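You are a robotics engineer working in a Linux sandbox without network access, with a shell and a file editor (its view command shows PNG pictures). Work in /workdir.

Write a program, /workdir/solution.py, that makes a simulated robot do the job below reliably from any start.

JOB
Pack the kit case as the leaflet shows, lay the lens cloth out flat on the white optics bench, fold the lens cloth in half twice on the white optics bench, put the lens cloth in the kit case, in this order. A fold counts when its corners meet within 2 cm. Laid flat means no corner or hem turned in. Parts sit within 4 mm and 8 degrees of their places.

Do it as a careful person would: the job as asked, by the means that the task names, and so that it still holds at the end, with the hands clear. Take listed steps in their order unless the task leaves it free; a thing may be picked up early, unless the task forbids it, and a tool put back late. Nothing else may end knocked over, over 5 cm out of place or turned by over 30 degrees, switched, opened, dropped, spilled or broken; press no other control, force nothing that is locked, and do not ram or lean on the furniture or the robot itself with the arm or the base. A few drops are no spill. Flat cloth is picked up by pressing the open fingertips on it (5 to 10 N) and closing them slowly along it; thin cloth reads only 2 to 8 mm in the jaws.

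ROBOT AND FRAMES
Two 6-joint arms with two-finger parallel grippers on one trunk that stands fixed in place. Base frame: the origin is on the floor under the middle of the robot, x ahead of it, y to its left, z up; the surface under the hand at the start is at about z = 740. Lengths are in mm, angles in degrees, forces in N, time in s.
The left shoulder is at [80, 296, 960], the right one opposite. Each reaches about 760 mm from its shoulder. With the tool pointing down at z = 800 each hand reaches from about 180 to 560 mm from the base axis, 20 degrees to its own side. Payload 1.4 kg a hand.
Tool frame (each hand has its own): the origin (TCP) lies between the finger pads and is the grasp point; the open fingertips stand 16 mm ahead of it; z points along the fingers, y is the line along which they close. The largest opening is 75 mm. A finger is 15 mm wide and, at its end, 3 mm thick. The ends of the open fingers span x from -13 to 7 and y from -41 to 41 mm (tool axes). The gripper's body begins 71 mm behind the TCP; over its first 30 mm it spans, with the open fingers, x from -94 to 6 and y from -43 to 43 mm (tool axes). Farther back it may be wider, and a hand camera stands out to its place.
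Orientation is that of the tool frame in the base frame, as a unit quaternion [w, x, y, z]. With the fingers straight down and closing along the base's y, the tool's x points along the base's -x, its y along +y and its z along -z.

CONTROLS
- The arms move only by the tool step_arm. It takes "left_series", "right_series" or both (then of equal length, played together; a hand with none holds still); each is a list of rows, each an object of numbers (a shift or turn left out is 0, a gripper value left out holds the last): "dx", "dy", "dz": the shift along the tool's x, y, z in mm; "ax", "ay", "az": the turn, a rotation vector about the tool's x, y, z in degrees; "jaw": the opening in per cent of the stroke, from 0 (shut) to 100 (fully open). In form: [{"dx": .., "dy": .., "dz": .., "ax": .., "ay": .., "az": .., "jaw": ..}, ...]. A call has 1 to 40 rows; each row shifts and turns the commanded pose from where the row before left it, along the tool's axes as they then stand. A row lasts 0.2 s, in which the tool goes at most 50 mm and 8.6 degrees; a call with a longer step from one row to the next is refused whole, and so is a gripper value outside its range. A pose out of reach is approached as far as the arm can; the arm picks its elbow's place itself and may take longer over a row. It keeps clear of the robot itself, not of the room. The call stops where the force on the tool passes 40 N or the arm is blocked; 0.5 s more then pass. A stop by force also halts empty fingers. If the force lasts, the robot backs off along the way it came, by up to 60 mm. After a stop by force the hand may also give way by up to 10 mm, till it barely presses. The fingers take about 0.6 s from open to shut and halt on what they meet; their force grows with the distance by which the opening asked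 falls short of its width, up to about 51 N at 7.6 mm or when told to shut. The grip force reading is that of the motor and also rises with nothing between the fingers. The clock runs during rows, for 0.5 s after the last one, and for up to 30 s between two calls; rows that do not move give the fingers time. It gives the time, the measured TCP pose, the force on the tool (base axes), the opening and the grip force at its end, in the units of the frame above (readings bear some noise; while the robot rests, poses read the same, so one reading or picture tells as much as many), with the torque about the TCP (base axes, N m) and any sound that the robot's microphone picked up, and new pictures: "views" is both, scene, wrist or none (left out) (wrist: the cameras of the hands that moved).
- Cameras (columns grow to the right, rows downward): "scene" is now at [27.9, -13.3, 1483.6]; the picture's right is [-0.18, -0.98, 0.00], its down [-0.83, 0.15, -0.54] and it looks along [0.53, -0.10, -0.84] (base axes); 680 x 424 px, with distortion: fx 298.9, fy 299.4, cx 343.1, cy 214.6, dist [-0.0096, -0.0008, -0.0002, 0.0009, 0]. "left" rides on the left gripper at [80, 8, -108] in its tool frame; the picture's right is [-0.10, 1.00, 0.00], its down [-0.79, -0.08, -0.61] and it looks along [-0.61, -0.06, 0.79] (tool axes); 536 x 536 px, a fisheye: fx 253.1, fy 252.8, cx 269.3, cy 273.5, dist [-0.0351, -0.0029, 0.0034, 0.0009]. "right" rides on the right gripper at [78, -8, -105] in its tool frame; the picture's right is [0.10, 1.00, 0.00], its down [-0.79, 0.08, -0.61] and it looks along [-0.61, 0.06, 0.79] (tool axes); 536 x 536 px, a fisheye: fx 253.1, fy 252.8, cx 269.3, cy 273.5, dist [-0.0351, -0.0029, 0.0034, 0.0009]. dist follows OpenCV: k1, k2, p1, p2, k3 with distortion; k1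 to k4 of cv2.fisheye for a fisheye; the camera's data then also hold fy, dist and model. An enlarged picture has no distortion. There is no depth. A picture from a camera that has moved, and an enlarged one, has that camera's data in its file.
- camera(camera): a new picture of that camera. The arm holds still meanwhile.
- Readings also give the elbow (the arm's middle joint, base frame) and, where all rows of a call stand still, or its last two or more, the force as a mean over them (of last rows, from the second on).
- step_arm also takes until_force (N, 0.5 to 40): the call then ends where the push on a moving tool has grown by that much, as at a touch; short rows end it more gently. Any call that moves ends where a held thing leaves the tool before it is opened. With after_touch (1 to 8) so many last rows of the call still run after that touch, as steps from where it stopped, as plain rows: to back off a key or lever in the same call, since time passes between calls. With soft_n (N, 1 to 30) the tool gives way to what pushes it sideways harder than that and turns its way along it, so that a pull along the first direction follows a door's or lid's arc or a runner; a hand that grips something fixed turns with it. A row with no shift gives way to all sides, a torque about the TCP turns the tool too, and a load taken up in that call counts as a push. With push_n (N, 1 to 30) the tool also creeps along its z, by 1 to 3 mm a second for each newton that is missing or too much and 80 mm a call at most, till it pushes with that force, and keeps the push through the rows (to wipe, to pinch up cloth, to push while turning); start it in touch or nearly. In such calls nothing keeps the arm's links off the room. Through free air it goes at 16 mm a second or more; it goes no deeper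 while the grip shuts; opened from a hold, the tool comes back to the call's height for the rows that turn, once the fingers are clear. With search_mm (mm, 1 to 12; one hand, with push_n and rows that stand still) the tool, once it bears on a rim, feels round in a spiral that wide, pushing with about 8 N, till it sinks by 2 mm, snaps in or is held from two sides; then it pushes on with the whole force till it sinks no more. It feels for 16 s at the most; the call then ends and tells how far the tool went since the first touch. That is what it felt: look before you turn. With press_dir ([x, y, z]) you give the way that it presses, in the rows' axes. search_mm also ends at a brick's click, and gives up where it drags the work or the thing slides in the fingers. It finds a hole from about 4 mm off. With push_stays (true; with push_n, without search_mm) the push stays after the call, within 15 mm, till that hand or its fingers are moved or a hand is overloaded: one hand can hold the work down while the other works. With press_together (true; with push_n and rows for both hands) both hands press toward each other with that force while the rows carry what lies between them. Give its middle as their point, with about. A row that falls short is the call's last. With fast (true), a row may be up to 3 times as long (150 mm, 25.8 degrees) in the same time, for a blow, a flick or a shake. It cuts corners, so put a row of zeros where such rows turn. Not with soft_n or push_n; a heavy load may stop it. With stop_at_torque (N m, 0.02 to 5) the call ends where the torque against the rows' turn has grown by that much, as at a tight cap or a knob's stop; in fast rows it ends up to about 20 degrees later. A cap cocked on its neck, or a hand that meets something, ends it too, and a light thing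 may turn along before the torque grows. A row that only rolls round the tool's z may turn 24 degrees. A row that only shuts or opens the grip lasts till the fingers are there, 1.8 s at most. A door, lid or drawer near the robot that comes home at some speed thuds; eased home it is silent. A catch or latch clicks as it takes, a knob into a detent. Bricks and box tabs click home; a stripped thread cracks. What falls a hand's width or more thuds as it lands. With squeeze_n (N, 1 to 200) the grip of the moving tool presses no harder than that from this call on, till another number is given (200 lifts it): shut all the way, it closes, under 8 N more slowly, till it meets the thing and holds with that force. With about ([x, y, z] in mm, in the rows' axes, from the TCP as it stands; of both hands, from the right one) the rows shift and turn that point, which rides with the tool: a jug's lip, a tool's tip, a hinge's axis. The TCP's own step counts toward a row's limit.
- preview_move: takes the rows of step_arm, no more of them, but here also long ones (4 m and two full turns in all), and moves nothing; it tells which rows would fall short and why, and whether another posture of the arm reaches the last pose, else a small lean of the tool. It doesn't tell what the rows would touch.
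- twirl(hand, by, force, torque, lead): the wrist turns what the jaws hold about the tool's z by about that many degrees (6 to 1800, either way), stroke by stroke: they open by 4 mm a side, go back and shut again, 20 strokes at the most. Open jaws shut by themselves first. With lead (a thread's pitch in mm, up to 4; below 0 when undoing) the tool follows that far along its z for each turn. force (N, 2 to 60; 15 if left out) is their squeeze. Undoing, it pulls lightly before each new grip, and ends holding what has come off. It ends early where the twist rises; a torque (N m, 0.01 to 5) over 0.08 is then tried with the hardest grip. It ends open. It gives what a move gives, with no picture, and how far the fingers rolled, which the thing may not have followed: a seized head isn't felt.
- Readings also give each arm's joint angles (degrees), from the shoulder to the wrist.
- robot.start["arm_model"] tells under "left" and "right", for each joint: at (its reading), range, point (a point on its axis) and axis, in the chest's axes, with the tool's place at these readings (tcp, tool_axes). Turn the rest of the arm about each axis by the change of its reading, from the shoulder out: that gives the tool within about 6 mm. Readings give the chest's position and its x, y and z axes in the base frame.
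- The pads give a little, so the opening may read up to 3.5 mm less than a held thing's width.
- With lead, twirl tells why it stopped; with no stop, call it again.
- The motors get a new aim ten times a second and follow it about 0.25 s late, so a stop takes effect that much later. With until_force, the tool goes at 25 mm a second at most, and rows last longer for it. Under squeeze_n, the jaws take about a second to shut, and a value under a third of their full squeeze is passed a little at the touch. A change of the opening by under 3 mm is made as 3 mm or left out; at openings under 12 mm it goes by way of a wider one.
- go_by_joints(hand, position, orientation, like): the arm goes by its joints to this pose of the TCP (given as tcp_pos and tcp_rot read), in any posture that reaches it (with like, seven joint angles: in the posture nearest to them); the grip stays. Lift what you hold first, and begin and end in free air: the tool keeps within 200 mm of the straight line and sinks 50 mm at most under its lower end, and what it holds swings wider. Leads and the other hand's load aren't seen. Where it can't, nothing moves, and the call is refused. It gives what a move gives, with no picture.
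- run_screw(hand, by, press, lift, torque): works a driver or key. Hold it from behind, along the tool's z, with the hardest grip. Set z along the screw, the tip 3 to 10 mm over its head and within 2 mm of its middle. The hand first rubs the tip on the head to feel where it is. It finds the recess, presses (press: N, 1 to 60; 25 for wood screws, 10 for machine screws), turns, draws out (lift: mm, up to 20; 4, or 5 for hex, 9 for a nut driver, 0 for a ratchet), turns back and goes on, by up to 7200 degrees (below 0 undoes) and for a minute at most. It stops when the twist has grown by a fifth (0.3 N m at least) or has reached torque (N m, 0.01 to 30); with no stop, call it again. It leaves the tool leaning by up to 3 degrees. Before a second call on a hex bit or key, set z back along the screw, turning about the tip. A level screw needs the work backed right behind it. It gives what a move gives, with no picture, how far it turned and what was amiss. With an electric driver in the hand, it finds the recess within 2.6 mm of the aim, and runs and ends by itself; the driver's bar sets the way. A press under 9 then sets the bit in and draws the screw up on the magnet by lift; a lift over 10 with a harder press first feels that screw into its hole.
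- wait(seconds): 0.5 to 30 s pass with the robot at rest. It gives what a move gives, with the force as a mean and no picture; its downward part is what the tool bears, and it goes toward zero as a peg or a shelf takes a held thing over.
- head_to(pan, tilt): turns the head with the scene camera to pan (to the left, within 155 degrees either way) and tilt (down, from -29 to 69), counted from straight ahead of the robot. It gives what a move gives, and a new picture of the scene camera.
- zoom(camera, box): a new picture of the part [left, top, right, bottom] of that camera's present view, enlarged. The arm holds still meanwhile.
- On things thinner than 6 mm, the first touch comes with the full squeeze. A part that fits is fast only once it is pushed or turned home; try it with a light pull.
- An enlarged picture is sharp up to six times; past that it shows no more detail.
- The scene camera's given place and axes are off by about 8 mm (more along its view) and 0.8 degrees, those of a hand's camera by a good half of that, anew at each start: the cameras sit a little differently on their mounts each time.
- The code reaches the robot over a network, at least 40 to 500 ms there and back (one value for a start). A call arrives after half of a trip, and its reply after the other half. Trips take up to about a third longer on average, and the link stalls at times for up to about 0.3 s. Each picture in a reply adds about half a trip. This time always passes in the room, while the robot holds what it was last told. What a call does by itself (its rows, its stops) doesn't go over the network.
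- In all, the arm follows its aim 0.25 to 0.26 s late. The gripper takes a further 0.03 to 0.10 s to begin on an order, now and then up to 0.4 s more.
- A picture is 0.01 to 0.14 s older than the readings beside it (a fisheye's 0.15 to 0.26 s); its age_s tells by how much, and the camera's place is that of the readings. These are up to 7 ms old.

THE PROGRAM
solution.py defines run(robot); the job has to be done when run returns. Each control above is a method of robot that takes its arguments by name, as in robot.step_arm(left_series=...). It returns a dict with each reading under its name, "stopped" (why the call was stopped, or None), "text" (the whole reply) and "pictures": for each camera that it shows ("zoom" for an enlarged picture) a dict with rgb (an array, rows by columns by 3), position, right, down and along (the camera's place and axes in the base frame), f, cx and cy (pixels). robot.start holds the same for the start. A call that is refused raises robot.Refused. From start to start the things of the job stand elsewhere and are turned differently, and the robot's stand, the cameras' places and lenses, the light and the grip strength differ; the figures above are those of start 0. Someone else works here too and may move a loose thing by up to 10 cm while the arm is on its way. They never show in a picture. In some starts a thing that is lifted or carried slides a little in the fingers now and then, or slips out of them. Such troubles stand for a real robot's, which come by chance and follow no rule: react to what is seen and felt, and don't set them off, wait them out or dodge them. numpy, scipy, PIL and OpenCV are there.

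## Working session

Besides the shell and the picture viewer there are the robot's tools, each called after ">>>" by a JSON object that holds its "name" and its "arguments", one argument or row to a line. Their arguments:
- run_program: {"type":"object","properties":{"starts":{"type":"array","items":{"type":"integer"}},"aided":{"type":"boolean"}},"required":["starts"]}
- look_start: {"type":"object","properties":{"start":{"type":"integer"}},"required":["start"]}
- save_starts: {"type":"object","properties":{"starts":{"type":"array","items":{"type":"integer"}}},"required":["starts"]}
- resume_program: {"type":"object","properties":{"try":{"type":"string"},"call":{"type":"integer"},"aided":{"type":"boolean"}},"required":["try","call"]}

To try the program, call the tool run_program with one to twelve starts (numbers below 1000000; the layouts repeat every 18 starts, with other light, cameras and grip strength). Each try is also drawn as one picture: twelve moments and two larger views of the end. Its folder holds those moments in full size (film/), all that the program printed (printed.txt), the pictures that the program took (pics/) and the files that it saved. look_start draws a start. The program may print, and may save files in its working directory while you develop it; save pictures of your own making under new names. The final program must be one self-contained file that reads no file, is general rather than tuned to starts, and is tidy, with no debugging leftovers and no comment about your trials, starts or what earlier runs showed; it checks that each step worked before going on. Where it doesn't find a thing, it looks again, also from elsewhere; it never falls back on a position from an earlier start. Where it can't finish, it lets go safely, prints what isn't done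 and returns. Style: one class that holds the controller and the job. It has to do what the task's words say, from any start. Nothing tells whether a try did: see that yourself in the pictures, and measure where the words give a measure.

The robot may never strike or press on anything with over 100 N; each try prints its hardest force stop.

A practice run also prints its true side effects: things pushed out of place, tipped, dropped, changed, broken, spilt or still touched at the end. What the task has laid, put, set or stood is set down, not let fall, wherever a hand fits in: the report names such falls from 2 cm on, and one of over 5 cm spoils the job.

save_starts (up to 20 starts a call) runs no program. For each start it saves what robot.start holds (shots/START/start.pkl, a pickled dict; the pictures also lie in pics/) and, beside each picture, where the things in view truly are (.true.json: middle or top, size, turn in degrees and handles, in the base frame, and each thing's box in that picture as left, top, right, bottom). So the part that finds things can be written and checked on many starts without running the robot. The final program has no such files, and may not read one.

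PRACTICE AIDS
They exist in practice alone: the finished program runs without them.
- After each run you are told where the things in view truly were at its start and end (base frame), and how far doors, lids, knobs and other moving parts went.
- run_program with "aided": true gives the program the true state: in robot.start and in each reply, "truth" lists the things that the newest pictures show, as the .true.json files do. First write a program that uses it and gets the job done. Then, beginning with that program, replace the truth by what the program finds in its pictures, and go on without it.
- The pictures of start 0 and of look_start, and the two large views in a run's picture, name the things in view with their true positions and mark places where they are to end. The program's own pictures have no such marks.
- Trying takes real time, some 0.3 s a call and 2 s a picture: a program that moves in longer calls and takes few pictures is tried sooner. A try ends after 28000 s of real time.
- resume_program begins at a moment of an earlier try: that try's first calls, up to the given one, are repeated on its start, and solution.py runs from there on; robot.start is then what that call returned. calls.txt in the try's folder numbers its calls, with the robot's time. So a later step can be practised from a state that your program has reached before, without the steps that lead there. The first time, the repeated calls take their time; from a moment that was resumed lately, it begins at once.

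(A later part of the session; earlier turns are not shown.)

```bash
cd /workdir && cat src/30_find.py src/40_pack.py
```

```text
    # ------------------------------------------------------------------ finding things

    def find_pattern(self, pattern, corner, down):
        """The pose on the bench in which a brightness pattern fits the scene best, and its correlation.

        In the thing's own frame, the pattern's rows begin at corner and follow each other along down.
        """
        shades = np.array([list(map(float, row)) for row in pattern.split()])
        rows, columns = np.indices(shades.shape).reshape(2, -1, 1) + 0.5
        cells = corner + 30 * rows * down - 30 * columns * np.array([0, 1, 0])
        shades = unit(shades.ravel() - shades.mean())
        image = blur(self.scene["rgb"].min(2), 2.5)
        best = (-1, np.array([550, 0, BENCH]), 0)
        for step, count, yaws in ((16, 20, (-20, -7, 7, 20)), (3, 6, range(-8, 9, 2))):
            _, middle, facing = best
            spots = middle + grid(np.arange(-count, count), np.arange(-2 * count, 2 * count), 0).reshape(-1, 3) * step
            for yaw in facing + np.array(yaws):
                seen = sample(image, self.project(self.scene, spots[:, None] + cells @ turn(UP * yaw).T))
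                seen -= seen.mean(1, keepdims=True)
                score = seen @ shades / np.hypot(length(seen), 8 * np.sqrt(len(cells)))
                best = max(best, (score.max(), spots[score.argmax()], yaw), key=lambda entry: entry[0])
        return frame(best[1], turn(UP * best[2])), best[0]

    def find_front_edge(self):
        """Walks from the case toward the robot till the bench's white ends."""
        case = self.place("case")
        view = self.close_up(box((150, case[0]), (case[1] + 150, case[1] + 600), (BENCH,)))
        xs = np.arange(case[0], 150, -1.0)
        pixels = self.project(view, grid(xs, case[1] + np.arange(150, 600, 5)))
        pixels = pixels[:, ~sample(coloured(view, "cloth"), pixels, 0).any(0)]
        profile = np.percentile(sample(view["rgb"].min(2), pixels), 70, axis=1)
        return xs[5 + np.argmax(np.r_[profile[5:-1] < 0.8 * profile[:-6], True])]

    def spot(self, name):
        """Places where the scene picture shows something like this part, the likeliest first."""
        points = self.ground(grid(np.arange(190, 860, 3), np.arange(-720, 720, 3))) + 0.6 * HEIGHT[name] * UP
        pixels = self.project(self.scene, points)
        like, blue, dark = (sample(coloured(self.scene, key), pixels, 0) for key in (name, "camera", "lens"))
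        free = np.all([length((points - self.place(other))[..., :2]) > 28 * (other != name) for other in self.things], 0)
        like = like if name in CAPS else free & (blue | dark)
        gaudy = free & sample(self.scene["hsv"][1] > 0.3, pixels, 0) & ~like
        score = blur(like, 2.5) - 1.5 * blur(like, 10) - blur(gaudy, 10)
        peaks = (score == ndimage.maximum_filter(score, 13)) & (score > 0.12) & in_picture(self.scene, pixels)
        score += blur(blue, 5) * {"camera": 2, "lens": -1}.get(name, 0)
        spots = points[peaks][np.argsort(-score[peaks])]
        return [point for point in spots if not self.hidden(self.scene, point)]

    def best_guess(self, view, name, guesses):
        """Fits a part to a picture from several guesses. Gives the best share of its outline, and the belief with it."""
        trials = []
        for guess in guesses:
            self.put(name, *guess)
            before = self.belief()
            trials.append((self.observe(view, [name], 3).get(name, 0), self.belief()))
            self.restore(before)
        return max(trials, key=lambda trial: trial[0])

    def find_part(self, name):
        """Looks for a part, standing or fallen over, and checks its outline in an enlarged picture."""
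        seat = self.seat(name) if name in self.handled else None
        for spot in self.spot(name)[:4] + ([] if seat is None else [apply(seat, HEIGHT[name] * UP)]):
            foot = self.ground(spot)
            view = self.close_up(foot + box((-50, 50), (-50, 50), (0, 50)))
            guesses = [(frame(foot, turn(yaw * UP)), [5, 5, 0, 0, 0, 15 * (name == "camera")])
                       for yaw in ((0, 30, 60) if name == "camera" else (0,))]
            if seat is not None and length((foot - seat[:3, 3])[:2]) < 45:
                guesses.append((seat, [3, 3, 2, 6, 6, 1], SEATS[name][0]))
            elif self.handled and name not in CAPS:
                middle = self.on_level(view, self.project(view, spot), foot[2] + WIDTH[name] / 2)
                guesses += [(frame(middle - HEIGHT[name] / 2 * toward(yaw), tool_axes(yaw, 90)), [0, 5, 5, 12, 0, 0])
                            for yaw in range(0, 360, 30)]
            share, belief = self.best_guess(view, name, guesses)
            if share > 0.76:
                self.restore(belief)
                return True
        self.things.pop(name, None)
        return False

    def find_case(self):
        case, _ = self.find_pattern(CASE_PRINT, np.array([178, 135, 30]), np.array([-1, 0, 0]))
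        view = self.close_up(apply(case, 1.25 * SHAPES["case"][0]))
        if "case" in self.things and self.observe(view, ["case"]).get("case", 0) > 0.7:
            return True
        self.put("case", case, [6, 6, 0, 0, 0, 3])
        return self.observe(view, ["case"], 4).get("case", 0) > 0.6

    def look_for(self, *names):
        """Finds the leaflet, the case and these parts, turning the head elsewhere if need be."""
        self.park(SIDE)
        missing = ["case", *names]
        for aside in (0, -250, 250, -100):
            self.face([480, aside, BENCH])
            leaflet, fit = self.find_pattern(LEAFLET_PRINT, 298 * LEAFLET_SLOPE + [0, 210, 0], -LEAFLET_SLOPE)
            if fit > 0.6:
                self.leaflet = leaflet
            if self.leaflet is not None and self.find_case():
                missing = [name for name in missing if name != "case" and not self.find_part(name)]
            if not missing:
                return
        raise Setback("not found: " + ", ".join(missing))

    def survey(self):
        """Finds all things and learns the errors of both arms."""
        self.look_for(*PARTS)
        for hand in SIDE:
            self.park(set(SIDE) - {hand})
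            self.calibrate(hand)
        self.look_for()
        self.front_edge = self.find_front_edge()

    def calibrate(self, hand):
        """Shows a hand's camera the things from several poses, from which the filter learns the arm's errors."""
        side = SIDE[hand]
        middle = np.mean([self.place(name) for name in self.things], 0)
        middle[0] = min(middle[0], self.leaflet[0, 3] - 80, 480)
        bearing = heading(middle - SHOULDER * [1, side, 1])
        known = 0
        for back, height, swing, tilt, roll in ((110, 900, 0, 10, 0), (130, 870, 40, 20, 0), (60, 870, -20, 25, 12),
                                                (150, 850, 10, 0, -12), (50, 920, 45, 15, 10)):
            yaw = bearing + side * swing
            pose = frame(at_height(middle - back * toward(yaw), height), tool_axes(yaw, tilt, roll))
            while slack(hand, pose) < 20 and pose[0, 3] > 250:
                pose = shifted(pose, -10 * toward(bearing))
            view = self.view(self.travel({hand: [pose]}, rest=1, views="wrist"), hand)
            before = self.belief()
            shares = self.observe(view, starts=6 if known < 2 else 2)
            if known or sum(shares.get(name, 0) > 0.7 for name in self.things) >= min(3, len(self.things)):
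                known += 1
            else:
                self.restore(before)
        if known < 2:
            raise Setback("the %s hand's camera did not recognise the things" % hand)

    # ------------------------------------------------------------------ packing the parts

    def seat(self, name):
        base, place = SEATS[name]
        return self.pose(base) @ frame(place)

    def holding(self, name, goal):
        """The pose of the hand that holds a part when the part is at the goal."""
        return goal @ inverse(self.pose(name)) @ self.pose(self.things[name][0])

    def ease(self, hand, pose, body, ignore):
        """How comfortably a hand gets down to this pose; below 0 it cannot."""
        leeway = min(self.leeway(hand, pose), self.leeway(hand, shifted(pose, 60 * UP)))
        if leeway < 0:
            return -1
        room = min(self.clearance(apply(pose, body) + lift * UP, ignore) for lift in (0, 25, 60))
        swing = abs(wrap(heading(pose[:3, 1]) - 90 - np.degrees(joints(hand, pose)[0])))
        return -1 if room < 1 else 100 + min(leeway, 30) + 4 * min(room, 12) - 0.3 * swing

    def best_turn(self, hand, name, in_hand, goal):
        """The goal, turned as the part's symmetry allows so that it suits the hand best, and how well it does."""
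        body, ignore = self.hand_points(hand, WIDTH[name] + 14), (name, "case", SEATS[name][0])
        step = 180 if lying(goal) else 90 if name == "camera" else 15
        goals = [frame(goal[:3, 3], turn(yaw * UP) @ goal[:3, :3]) for yaw in range(0, 360, step)]
        scores = [self.ease(hand, option @ inverse(in_hand), body, ignore) for option in goals]
        return goals[np.argmax(scores)], max(scores)

    def grasps(self, name):
        """Tool poses, each with its tilt, in which the fingers fit round a part."""
        part = self.pose(name)
        if lying(part):
            yaws, tilts = heading(part[:3, 2]) + np.array([0, 180]), (-45, -20, 0, 20, 30, 40)
        else:
            yaws, tilts = heading(part[:3, 0]) + np.arange(0, 360, 90 if name == "camera" else 15), (-8, 2, 12, 22, 32, 42)
        for yaw, tilt in itertools.product(yaws, tilts):
            axes = tool_axes(yaw, tilt)
            position = apply(part, 27 * lying(part) * UP) - axes @ [-2, 0, 8]
            if not lying(part):
                position[2] = part[2, 3] + (3 if name in CAPS else 25) - (axes @ [7, 0, 16])[2]
            yield frame(position, axes), tilt

    def choose_grasp(self, hand, name, goal):
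        """The tool pose in which to grasp a part so that it can be set down at the goal, or None."""
        body, easiest = self.hand_points(hand, WIDTH[name] + 22), {}
        for grasp, tilt in self.grasps(name):
            score = self.ease(hand, grasp, body, (name,)) if slack(hand, grasp) > -19 else -1
            if score > easiest.get(tilt, [0])[0]:
                easiest[tilt] = score, grasp
        best, best_score = None, 0
        for tilt, (score, grasp) in easiest.items():
            at_goal = self.best_turn(hand, name, inverse(grasp) @ self.pose(name), goal)[1]
            if at_goal > 0 and score + at_goal - 0.7 * abs(tilt - 12) > best_score:
                best, best_score = grasp, score + at_goal - 0.7 * abs(tilt - 12)
        return best

    def route(self, hand, target, body, ignore, floor):
        """Poses on the straight way to the target, each as low as the things below it and the floor allow."""
        start = self.pose(hand)
        count = int(max(length(np.array(gap(start, target))) / [25, 8])) + 2
        poses = [blend(start, target, share) for share in np.linspace(0, 1, count)]
        heights = []
        for pose in poses:
            points, z = apply(pose, body) - pose[2, 3] * UP, floor
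            while self.clearance(points + z * UP, ignore) < 20 and z < floor + 75:
                z += 5
            heights.append(z)
        heights = ndimage.maximum_filter1d(heights, 3)
        poses = [frame(at_height(pose[:3, 3], z), pose[:3, :3]) for pose, z in zip(poses, heights)]
        for pose in poses[1:-1]:
            while pose[0, 3] > 300 and (self.clearance(apply(pose, body), self.things) < 15 or slack(hand, pose) < -17):
                pose[0, 3] -= 10
        return poses + [target]

    def pick(self, hand, name, grasp):
        """Grasps a part, watching it with the hand's camera on the way down."""
        offset, wide = inverse(self.pose(name)) @ grasp, WIDTH[name] + 22
        hover = shifted(grasp, 60 * UP)
        way = self.route(hand, hover, self.hand_points(hand, wide), (), max(hover[2, 3], min(self.place(hand)[2], 880)))
        for lift in (60, 32, 0):
            target = shifted(self.pose(name) @ offset, lift * UP)
            if lift == 60:
                reply = self.travel({hand: way}, jaw=wide, rest=1, views="wrist")
            else:
                reply = self.travel({hand: [target]}, pace=10, relative=lift == 0, rest=1, views="wrist")
            self.doubt(name, [0.7, 0.7, 0, 0, 0, 0])
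            if self.observe(self.view(reply, hand), starts=2 * (lift == 60)).get(name, 0) < 0.5:
                raise Setback("the %s is not where it was" % name)
        if self.place(hand)[2] - target[2, 3] > 5:
            raise Setback("the hand did not get down to the " + name)
        self.grip([hand], WIDTH[name] + 12, WIDTH[name] + 4, 0, 0, squeeze_n=30)
        if abs(self.opening(hand) - WIDTH[name] + 1.5) > 4:
            raise Setback("the %s was not grasped squarely" % name)
        in_hand = inverse(self.pose(hand)) @ self.pose(name)
        in_hand[:3, :3], in_hand[1, 3] = offset[:3, :3].T, 0
        self.put(name, self.pose(hand) @ in_hand, [1.5, 1, 2, 1.5, 1.5, 0.5], hand)
        self.handled.add(name)
        reply = self.rise([hand], self.place(hand)[2] + 15, pace=8, rest=1, views="wrist")
        self.observe(self.view(reply, hand), starts=2)
        self.check_hold(hand, name)

    def check_hold(self, hand, name):
        if self.opening(hand) < WIDTH[name] - 4.5:
            raise Setback("the %s slipped in the fingers" % name)

    def carry(self, hand, name, goal):
        """Carries a part, low over the bench, to a goal pose."""
        in_hand = inverse(self.pose(hand)) @ self.pose(name)
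        load = apply(in_hand, np.r_[ring(20, 0), ring(10, 0), ring(20, HEIGHT[name])])
        body = np.r_[self.hand_points(hand, WIDTH[name]), load]
        target = self.holding(name, goal)
        floor = BENCH + 14 - (load @ target[2, :3]).min()
        self.travel({hand: self.route(hand, target, body, (name,), floor)}, pace=26)
        self.check_hold(hand, name)

    def inspect_hold(self, hand, name):
        """Sees from two sides how a part sits in the fingers, and that the case is where it was."""
        for spread in (1, 6):
            self.doubt(name, spread * np.array([1, 1, 1.5, 1.5, 1.5, 0.3]))
            views = self.picture(hand), self.close_up(self.place(name) + box((-70, 70), (-120, 120), (-30, 50)))
            near, far = (self.observe(view, starts=2 * spread) for view in views)
            self.check_hold(hand, name)
            if min(near.get(name, 0), far.get(name, 1), max(near.get("case", 0), far.get("case", 0))) > 0.6:
                return
        raise Setback("the %s or the case is not as expected" % name)

    def touch_down(self, hand, name, goal):
        """Lowers a held part to a pose. Friction bends the way alike each time, so a miss is aimed off."""
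        pose, bias = self.holding(name, goal), np.zeros(3)
        for _ in range(5):
            self.go(hand, shifted(pose, bias + 11 * UP), shifted(pose, bias - UP), pace=4)
            self.check_hold(hand, name)
            miss = (self.place(name) - goal[:3, 3]) * [1, 1, 0]
            if length(miss) < 0.8:
                break
            bias -= 0.7 * miss

    def release(self, hand, name, pose, parent=None):
        self.grip([hand], WIDTH[name] + 4, WIDTH[name] + 14)
        self.put(name, pose, [1.5, 1.5, 1.5, 2, 2, 2] if parent else [2, 2, 0, 0, 0, 3], parent)
        self.rise([hand], self.place(hand)[2] + 55, pace=12)

    def insert(self, hand, name):
        """Brings a held part over its seat, lowers it in and lets go."""
        goal = self.best_turn(hand, name, inverse(self.pose(hand)) @ self.pose(name), self.seat(name))[0]
        turned, depth = inverse(self.seat(name)) @ goal, DEPTH[name]
        self.carry(hand, name, shifted(goal, (depth + 22) * UP))
        for attempt in range(6):
            self.inspect_hold(hand, name)
            goal = self.seat(name) @ turned
            self.touch_down(hand, name, shifted(goal, depth * UP + 1.3 * (attempt > 1) * toward(90 * attempt)))
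            foot = (inverse(self.pose(hand)) @ self.pose(name))[:3, 3]
            home = shifted(self.pose(hand), (goal[2, 3] - self.place(name)[2]) * UP)
            if name in CAPS:
                self.press({hand: shifted(home, [1.2, 0, 2])}, foot, [9, 9, 1])
                break
            self.go(hand, shifted(home, (depth - 12) * UP), pace=3, relative=True)
            if self.place(name)[2] - goal[2, 3] < depth - 6:
                self.go(hand, home, pace=4, relative=True)
                self.press({hand: home}, foot, [3, 0.5])
                break
            self.travel({hand: [shifted(home, (depth + 16) * UP)]}, pace=6)
        else:
            raise Setback("the %s did not go in" % name)
        self.check_hold(hand, name)
        self.release(hand, name, goal, SEATS[name][0])

    def press_home(self, name, forces, aside=(0, 0, 0)):
        """Presses on a part's top with shut fingertips, harder and harder, till it clicks."""
        hand, tip = "right", np.array([4, 0, 16])
        top = apply(self.pose(name), HEIGHT[name] * UP) + aside
        for tilt in (10, 15, 20, 25, 30):
            axes = tool_axes(heading(top - SHOULDER * [1, -1, 1]), tilt)
            pose = frame(top - axes @ tip, axes)
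            if self.leeway(hand, pose) > 20:
                break
        self.travel({hand: [shifted(pose, 35 * UP)]}, jaw=0, rest=2)
        self.travel({hand: [shifted(pose, 6 * UP)]}, pace=8, relative=True)
        for force in forces:
            reply = self.press({hand: pose}, tip, [force], rest=1)
            if reply["stopped"] or name in self.clicked:
                break
        if not reply["stopped"]:
            self.press({hand: pose}, tip, [force / 2, 0])
        self.rise([hand], top[2] + 55, pace=12)

    def misfit(self, name):
        """How far a part is seen to be from its seat, in mm."""
        self.doubt(name, [1, 1, 1, 2, 2, 1])
        seat = self.seat(name)[:3, 3]
        axes = tool_axes(heading(seat - SHOULDER * [1, -1, 1]), 22)
        reply = self.travel({"right": [frame(at_height(seat, BENCH + 135), axes)]}, jaw=70, rest=1, views="wrist")
        views = self.view(reply, "right"), self.close_up(seat + box((-70, 70), (-110, 110), (0, 50)))
        if max([self.observe(view, starts=2).get(name, 0) for view in views]) < 0.6:
            return np.inf
        offset = inverse(self.seat(name)) @ self.pose(name)
        return length(apply(offset, HEIGHT[name] * UP) - HEIGHT[name] * UP)

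    def free_spot(self, name):
        """A place on the bench for a part, in easy reach of both hands."""
        spots = grid(np.arange(self.front_edge + 50, 500, 20), np.arange(-100, 101, 20)).reshape(-1, 3)
        return max(spots, key=lambda p: min(self.clearance(p[None], (name,)), 70) - 0.1 * length(p[:2] - [380, -20]))

    def set_down(self, hand, name, spot):
        """Stands a held part on the bench."""
        goal = self.best_turn(hand, name, inverse(self.pose(hand)) @ self.pose(name), spot)[0]
        self.carry(hand, name, shifted(goal, 14 * UP))
        self.go(hand, self.holding(name, shifted(goal, -3 * UP)), pace=4)
        self.release(hand, name, goal)

    def bring_near(self, name):
        """Stands a part where the right hand gets at it well. If it lies and cannot be stood up at once, it is laid there."""
        spot, part = self.free_spot(name), self.pose(name)
        goals = [frame(spot, turn(40 * UP))]
        if lying(part):
            goals.append(frame(spot + WIDTH[name] / 2 * UP, turn((130 - heading(part[:3, 2])) * UP) @ part[:3, :3]))
        for goal, hand in itertools.product(goals, ("right", "left")):
            grasp = self.choose_grasp(hand, name, goal)
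            if grasp is not None:
                self.park([OTHER[hand]])
                self.pick(hand, name, grasp)
                self.set_down(hand, name, goal)
                return self.look_for(name)
        raise Setback("no hand can grasp the " + name)

    def fetch(self, name):
        """Takes a part into the right hand, in such a way that it can go into its seat."""
        for _ in range(4):
            grasp = None if lying(self.pose(name)) else self.choose_grasp("right", name, self.seat(name))
            if grasp is not None:
                return self.pick("right", name, grasp)
            self.bring_near(name)
        raise Setback("the right hand cannot grasp the " + name)

    def pack(self, name):
        """Gets one part into its seat and sees that it is there."""
        if name not in self.things:
            self.look_for(name)
        self.at_work = name
        if length(self.place(name) - self.seat(name)[:3, 3]) > 3 and name not in self.clicked:
            self.fetch(name)
            self.insert("right", name)
        misfit = self.misfit(name)
        for attempt in range(3):
            if misfit > 5 or misfit < 3 and (name in self.clicked or name not in CAPS):
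                break
            forces = (3, 10, 15, 20, 24, 27) if name in CAPS else (3, 8)
            self.press_home(name, forces, 5 * (attempt > 0) * toward(120 * attempt))
            misfit = self.misfit(name)
        if misfit > 3 and name not in self.clicked:
            raise Setback("the %s is not in its seat" % name)
```

```bash
cd /workdir && cat src/50_see_cloth.py src/60_cloth.py src/70_spread.py
```

```text
    # ------------------------------------------------------------------ seeing the cloth

    def hem(self, view):
        """The cloth's outline as points 2 mm apart, anticlockwise, and which of them border on something bright."""
        mask = cv2.morphologyEx(coloured(view, "cloth").astype(np.uint8), cv2.MORPH_CLOSE, disc(2))
        rims = [rim[:, 0] for rim in cv2.findContours(mask, cv2.RETR_EXTERNAL, cv2.CHAIN_APPROX_NONE)[0]]
        rims = [rim for rim in rims if len(rim) > 60 and length(self.on_level(view, rim.mean(0)) - [450, 0, BENCH]) < 750]
        if not rims:
            raise Setback("the cloth is not in sight")
        pixels = ndimage.gaussian_filter1d(max(rims, key=cv2.contourArea).astype(float), 0.8, 0, mode="wrap")
        points = self.on_level(view, pixels, BENCH + 2)
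        run = np.cumsum(length(points - np.roll(points, 1, 0)))
        points = np.transpose([np.interp(np.arange(0, run[-1], 2.0), run, axis, period=run[-1]) for axis in points.T])
        outward = np.cross(unit(np.roll(points, -2, 0) - np.roll(points, 2, 0)), UP)
        beside = self.project(view, points + 4 * outward)
        return points, in_picture(view, beside) & ~sample(coloured(view, "lens"), beside, 0)

    def corners(self, view):
        """The pointed places of the cloth's outline: tip, heading outward, and how unlike a true corner each is."""
        points, free = self.hem(view)
        ahead, behind = ([np.roll(points, side * step, 0) for step in (3, 8, 13, 30)] for side in (-1, 1))
        first, second = unit(ahead[2] - ahead[0]), unit(behind[2] - behind[0])
        angle = np.degrees(np.arctan2(np.cross(first, second)[:, 2], (first * second).sum(1))) % 360
        jut = np.cross(points - behind[0], unit(ahead[0] - behind[0]))[:, 2]
        jut += np.cross(points - behind[1], unit(ahead[1] - behind[1]))[:, 2]
        found = []
        for i in np.flatnonzero((jut == ndimage.maximum_filter1d(jut, 11, mode="wrap")) & (jut > 7) & free):
            bent = sum(abs(np.cross(way[i], spot[i] - side[0][i])[2])
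                       for way, side in ((first, ahead), (second, behind)) for spot in (points, side[1]))
            apex = crossing(ahead[2][i], ahead[3][i] - ahead[2][i], behind[2][i], behind[3][i] - behind[2][i])
            tip, reach = (apex, 3) if length(apex - points[i]) < 12 else (points[i], 2)
            out = heading(unit(tip - ahead[reach][i]) + unit(tip - behind[reach][i]))
            found.append(Corner(tip, out, abs(angle[i] - 88) / 15 + bent / 3))
        return found

    def sight(self, view, corners, radius):
        """These corners as a new picture shows them; those that it does not show stay as they are."""
        seen = self.corners(view)
        def mismatch(old, new):
            return length(new.tip - old.tip) / radius + abs(wrap(new.out - old.out)) / 45 + new.flaw / 6
        return [min(seen + [old], key=lambda new: 1.7 if new is old else mismatch(old, new)) for old in corners]

    def look_at_cloth(self, hands=tuple(SIDE)):
        """An enlarged picture of the whole cloth, taken with these hands out of the way."""
        self.park(hands)
        for aside in (80, 400, -300):
            self.face([450, aside, BENCH])
            try:
                points = self.hem(self.scene)[0]
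            except Setback:
                continue
            return self.close_up((points[:, None] + box((-30, 30), (-30, 30), (0,))).reshape(-1, 3))
        raise Setback("the cloth is not in sight")

    def sheet(self, view):
        """The four-sided figure that fits the cloth's outline. A corner's flaw is how far the cloth falls short of it."""
        points = self.hem(view)[0]
        outs = wrap(cv2.minAreaRect(points[:, :2].astype(np.float32))[2], 90) + np.array([45, 135, -135, -45])
        ends = [np.argmax(points @ toward(out)) for out in outs]
        sides = [np.array_split(stretch(points, first, last), 8) for first, last in zip(ends, np.roll(ends, -1))]
        tips = [crossing(*line_through(np.concatenate(sides[i - 1][4:7])), *line_through(np.concatenate(sides[i][1:4])))
                for i in range(4)]
        return Sheet(*(Corner(tip, out, length(points - tip).min()) for tip, out in zip(tips, outs)))

    @staticmethod
    def axis(sheet):
        """The heading from a sheet's near side to its far side, to judge by all four sides."""
        far_left, near_left, near_right, far_right = (corner.tip for corner in sheet)
        ahead, left = far_left + far_right - near_left - near_right, far_left + near_left - far_right - near_right
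        return heading(ahead + np.cross(left, UP))

    def measure(self, view, sheet):
        """The lengths of a sheet's left, near, right and far side, and how far the hem strays from them."""
        points = self.hem(view)[0]
        tips = np.array([corner.tip for corner in sheet])
        sides = np.roll(tips, -1, 0) - tips
        inside = np.cross(unit(sides), points[:, None] - tips)[..., 2].min(1)
        return length(sides), np.abs(inside[length(points[:, None] - tips).min(1) > 40]).max(initial=0)

    def count_folds(self, view, sheet):
        """How often the cloth is neatly folded, to judge by its outline: 0 if it is spread, None if it is in disorder."""
        sides, stray = self.measure(view, sheet)
        whole, half = np.abs(sides - CLOTH - 3) < 11, np.abs(sides - CLOTH / 2 - 4) < 16
        if whole.all() and stray < 8:
            return 0
        if any(half[i::2].all() and whole[1 - i::2].all() for i in (0, 1)) and stray < 12:
            return 1
        return 2 if half.all() and stray < 15 else None

    def near_hems(self, view):
        """Pairs of a left and a right corner with a straight edge between them that faces the robot, the best first."""
        points, options = self.hem(view)[0], []
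        if cv2.contourArea(points[:, :2].astype(np.float32)) < 0.57 * CLOTH ** 2:
            return []
        for left, right in itertools.permutations(self.corners(view), 2):
            edge = right.tip - left.tip
            between = stretch(points, *(np.argmin(length(points - corner.tip)) for corner in (left, right)))
            bent, skew = np.abs(np.cross(unit(edge), between - left.tip)[:, 2]).max(), abs(wrap(heading(edge) + 90))
            if 190 < length(edge) < CLOTH + 30 and skew < 50 and bent < 30:
                options.append((left.flaw + right.flaw + abs(length(edge) - CLOTH) / 8 + bent / 4 + skew / 15, left, right))
        return [option[1:] for option in sorted(options, key=lambda option: option[0])]

    # ------------------------------------------------------------------ handling cloth

    def tip(self, hand):
        return apply(self.pose(hand), TIP)

    def yaw(self, hand):
        return wrap(heading(self.pose(hand)[:3, 1]) - 90)

    def holds_cloth(self, hand):
        return 0.25 < self.opening(hand) < 15 and self.reply[hand + "_grip_force"] > 2

    def upright(self, hand, point, yaw, roll=0, span=0, least_tilt=0):
        """A pose with the fingertips side by side at a point, tilted no more than is needed, or None."""
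        body, other = self.hand_points(hand, span), OTHER[hand]
        neighbour = apply(self.pose(other), np.r_[self.hand_points(other, 0)[::5], [-WRIST_TO_TCP]])
        for tilt in np.arange(least_tilt, 38, 3):
            axes = tool_axes(yaw, tilt, roll)
            pose = frame(point - axes @ TIP + 6 * abs(axes[2, 0]) * UP, axes)
            if self.first_in_reach(hand, [pose], 5) is not None:
                points = apply(pose, body)
                wrists = length(apply(pose, -WRIST_TO_TCP) - neighbour[-1])
                if self.clearance(points) > 4 and wrists > 175 and length(points[::5, None] - neighbour).min() > 45 - 1.2 * least_tilt:
                    return pose
        return None

    def pinch_pose(self, hand, grasp):
        """The pose in which a hand begins to shut: the inner finger rests on the cloth, the outer on the bench."""
        spot, out, yaw, span, least_tilt, roll = grasp
        middle = self.ground(spot) + UP + span / 2 * toward(out)
        return self.upright(hand, middle, yaw, roll * np.sign(wrap(yaw - out)), span, least_tilt)

    def choose_pinch(self, hand, spot, out, swings, yaws=(90, -90), span=48, least_tilt=0, roll=3.5):
        """The most upright pinch at a spot, turned by one of the swings from the heading out, or None."""
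        options = []
        for swing, yaw in itertools.product(swings, yaws):
            room = (spot[0] - self.front_edge - 6) / max(-toward(out + swing)[0], 0.01)
            grasp = Pinch(spot, out + swing, out + swing + yaw, np.clip(room, 28, span), least_tilt, roll)
            pose = self.pinch_pose(hand, grasp)
            if pose is not None:
                twist = abs(np.degrees(joints(hand, pose)[5]))
                options.append((max(np.degrees(np.arccos(-pose[2, 2])), 12) + 0.3 * abs(swing) + 0.03 * twist, grasp))
        return min(options, key=lambda option: option[0])[1] if options else None

    def hover(self, grasps, **options):
        """Brings open hands over the places of their pinches, and gives the poses in which these begin."""
        poses = {hand: grasp and self.pinch_pose(hand, grasp) for hand, grasp in grasps.items()}
        if any(pose is None for pose in poses.values()):
            raise Setback("a hand cannot get at the cloth")
        far = max(length((pose[:3, 3] - self.place(hand))[:2]) for hand, pose in poses.items()) > 40
        ways = {hand: [shifted(pose, lift * UP) for lift in (100, 55)[not far:]] for hand, pose in poses.items()}
        self.travel(ways, jaw=min(grasp.span for grasp in grasps.values()), **options)
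        return poses

    def gather(self, grasps, poses, span):
        """Presses the open fingertips down and closes them slowly, going on where a call is cut short."""
        force = FORCE
        for _ in range(4):
            openings = np.r_[np.arange(min(span, *map(self.opening, poses)), 2, -3.9), np.zeros(6)]
            loads = force * np.minimum(np.arange(len(openings))[::-1] / 3, 1)
            ways = {hand: [shifted(poses[hand], -SLIDE * (grasp.roll > 0) * (span - opening) * toward(grasp.out)) for opening in openings]
                    for hand, grasp in grasps.items()}
            if self.press({hand: way[0] for hand, way in ways.items()}, TIP, [force])["stopped"]:
                raise Setback("a hand was stopped on its way down to the cloth")
            steps = {hand: [self.loaded(hand, self.command_for(hand, pose), TIP, -load * UP) for pose, load in zip(way, loads)]
                     for hand, way in ways.items()}
            if not self.play(steps, openings, squeeze_n=200)["stopped"]:
                return

    def pinch(self, grasps, farther):
        """Hands pinch up the cloth; one that got nothing reaches farther in."""
        for _ in range(3):
            span = min(grasp.span if grasp else 0 for grasp in grasps.values())
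            poses = self.hover({hand: grasp and grasp._replace(span=span) for hand, grasp in grasps.items()})
            self.travel({hand: [shifted(pose, 24 * UP)] for hand, pose in poses.items()})
            self.move({hand: [pose] for hand, pose in poses.items()}, pace=10, relative=True)
            self.gather(grasps, poses, span)
            grasps = {hand: grasp._replace(spot=grasp.spot - farther * toward(grasp.out))
                      for hand, grasp in grasps.items() if not self.holds_cloth(hand)}
            if not grasps:
                return
            self.rise(grasps, BENCH + 50, pace=8, jaw=20)
        raise Setback("the fingers did not get hold of the cloth")

    def pinch_by_sight(self, corners, plan):
        """Each hand looks at its corners from close by; plan(hand, corners) gives the pinch."""
        self.hover({hand: plan(hand, own) for hand, own in corners.items()}, rest=1, views="wrist")
        seen = {hand: self.sight(self.view(self.reply, hand), own, 18) for hand, own in corners.items()}
        if all(new is old for hand in corners for new, old in zip(seen[hand], corners[hand])):
            raise Setback("the cloth is not where it was")
        self.pinch({hand: plan(hand, own) for hand, own in seen.items()}, 8)

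    @staticmethod
    def tilt_apart(apart):
        """The least tilt that keeps two hands clear of each other, if they face each other this far apart."""
        return np.clip((272 - apart) / 4.8, 0, 36)

    def tilted(self, hand, point, yaw):
        """A pose with the fingertips at a point, tilted or leant as the reach needs."""
        way = point - SHOULDER * [1, SIDE[hand], 1]
        aside = np.clip(yaw - heading(way), -102, 102)
        tilts = np.arange(6, np.clip(90 - abs(aside), 7, 38) if length(way) > 450 else 38, 3)
        poses = [frame(point, tool_axes(heading(way) + aside, tilt)) @ frame(-TIP) for tilt in tilts]
        pose = self.first_in_reach(hand, poses, 5)
        return self.leaning(hand, poses[-1 if length(way) > 450 else 0], 5) if pose is None else pose

    def lead(self, ways, pace=30, **options):
        """Leads fingertips that hold cloth through lists of points, each with a yaw."""
        paths = {hand: [self.tilted(hand, point, yaw) for point, yaw in way] for hand, way in ways.items()}
        self.travel(paths, pace=pace, **options)
        if not all(map(self.holds_cloth, ways)):
            raise Setback("the cloth slipped out of the fingers")

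    def lift(self, hands, by):
        self.travel({hand: [shifted(self.pose(hand), by * UP)] for hand in hands}, pace=18)

    def open_and_rise(self, hands):
        self.grip(hands, 8, 16, 24, 36)
        self.lift(hands, 70)

    # ------------------------------------------------------------------ spreading the cloth

    def case_side(self):
        return apply(self.pose("case"), SHAPES["case"][0])[:, 1].max()

    def work_place(self):
        """Where the middle of the spread cloth's near hem belongs, with room from the leaflet and the case."""
        y = max(self.case_side() + CLOTH / 2 + 45, 20)
        foot = apply(self.leaflet, grid([0], np.arange(-210, 211, 10), 0)[0])
        back = foot[np.abs(foot[:, 1] - y) < CLOTH / 2 + 20, 0].min(initial=800)
        return np.array([min(max(self.front_edge + 32, 282), max(back - CLOTH - 12, self.front_edge + 12)), y, BENCH])

    def take_any(self, hands, corners):
        """One of these hands pinches the first of these corners that it can get at. Gives that hand, or None."""
        for corner, order in itertools.product(corners, range(len(hands))):
            hand = sorted(hands, key=lambda hand: -SIDE[hand] * (corner.tip[1] + 60))[order]
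            spot = corner.tip - 30 * toward(corner.out)
            grasp = self.choose_pinch(hand, spot, corner.out, (0, 25, -25, 50, -50, 80, -80))
            if grasp:
                self.pinch({hand: grasp}, 14)
                return hand
        return None

    def trail(self, hand, yaw):
        """Lets the cloth hang from a hand, then draws it out on the bench toward that hand's side."""
        side, x, tip = SIDE[hand], max(self.front_edge + 125, 390), self.tip(hand)
        start = max(self.case_side() + 80, -200) if hand == "left" else 330
        way = [np.array([x, start + side * run, BENCH + z]) for run, z in ((70, 425), (0, 415), (120, 295), (290, 125), (420, 60))]
        self.lift([hand], 50)
        self.lead({hand: [(point, yaw) for point in [at_height((tip + way[0]) / 2, BENCH + 300)] + way[:2]]}, pace=36, rest=2)
        self.lead({hand: [(point, yaw) for point in way[2:]]})

    def take_two_tips(self, view):
        """One hand trails the cloth by a tip, so that it lies like a kite; the other takes a side tip of the kite."""
        points = self.hem(view)[0]
        middle = points.mean(0)
        def promise(corner):
            jut = corner.tip - middle
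            return length(jut) + 0.8 * jut @ toward(-28) - 2.5 * corner.flaw + self.random.normal(0, 6 * self.lays)
        blunt = [Corner(point, heading(point - middle), 0) for point in points[::20]]
        holder = self.take_any(SIDE, sorted(self.corners(view), key=promise)[::-1] + sorted(blunt, key=promise)[::-1])
        if holder is None:
            raise Setback("no hand can get at the cloth")
        for yaw, farthest in ((0, 320), (-60, 345), (30, 420)):
            self.trail(holder, yaw * SIDE[holder])
            view, held = self.look_at_cloth([OTHER[holder]]), self.tip(holder)
            tips = [corner for corner in self.corners(view) if 150 + 10 * corner.flaw < length(corner.tip - held) < farthest]
            tips.sort(key=lambda corner: corner.flaw + abs(length(corner.tip - held) - 250) / 20)
            if self.take_any([OTHER[holder]], tips):
                return
        raise Setback("no second tip of the cloth was found")

    def take_near_hem(self, view):
        """Both hands pinch the best near hem that they can get at, just inside of its corners."""
        for left, right in self.near_hems(view):
            across, width = heading(left.tip - right.tip), length(left.tip - right.tip)
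            def plan(hand, corners):
                spot = corners[0].tip - 13 * SIDE[hand] * toward(across) + 23 * toward(across - 90)
                return self.choose_pinch(hand, spot, across + 90, (0, 12, -12, 24, -24, 36, -36, 50, -50),
                                         (90 * SIDE[hand],), least_tilt=self.tilt_apart(width - 26))
            promising = len(self.hems) < 4 and width > min(max(self.hems, default=0) + 15, CLOTH - 15)
            if promising and plan("left", [left]) and plan("right", [right]):
                self.hems.append(width)
                self.pinch_by_sight({"left": [left], "right": [right]}, plan)
                return True
        return False

    def lay(self):
        """Hangs the cloth taut between the hands and lays it out, away from the robot.

        Drawn up over the bench's edge, its lower hem cannot tuck under. It keeps sharp bends,
        so it is let go while it still slants down from the fingers.
        """
        (near, y, _), edge = self.work_place(), self.front_edge
        inward = {hand: toward(self.yaw(hand)) @ (self.tip(OTHER[hand]) - self.tip(hand)) > 0 for hand in SIDE}
        def apart():
            return length(self.tip("left") - self.tip("right"))
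        def both(*way):
            return {hand: [(np.array([x, y + side * width / 2, BENCH + z]), -side * yaw * inward[hand]) for x, z, yaw in way]
                    for hand, side in SIDE.items()}
        width = max(apart() - 8, 240)
        self.lift(SIDE, 50)
        self.lead(both((near + 70, 170, 70), (near + 50, 315, 80)))
        while apart() > width - 10 and width < 400:
            width += 22
            self.lead(both((near + 50, 315, 80)), pace=12, rest=1)
        width = apart() + 5
        self.lead(both((max(edge - 35, 190), 305, 80), (max(edge - 35, 190), 215, 80)), pace=22)
        self.lead(both((edge + 150, 150, 80), (near + 255, 42, 70)), pace=18)
        self.open_and_rise(SIDE)
        self.lays += 1

    def spread(self, view):
        if not self.take_near_hem(view):
            self.hems.clear()
            self.take_two_tips(view)
        self.lay()

    def smooth(self, corner):
        """Unrolls a curled corner with shut fingertips and presses it down."""
        for hand in sorted(SIDE, key=lambda hand: -SIDE[hand] * corner.tip[1]):
            for yaw in corner.out + np.array([90, -90, 0, 180]):
                way = [self.upright(hand, at_height(corner.tip - back * toward(corner.out), BENCH + z), yaw)
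                       for back, z in ((50, 100), (50, 25), (46, 5), (24, 5), (16, 10), (8, 9), (6, 1))]
                if all(pose is not None for pose in way):
                    self.travel({hand: way[:2]}, jaw=0)
                    self.go(hand, *way[2:], pace=5, relative=True)
                    self.press({hand: way[-1]}, TIP, [5, 5, 0])
                    self.rise([hand], BENCH + 70, pace=15)
                    return self.park([hand])
```

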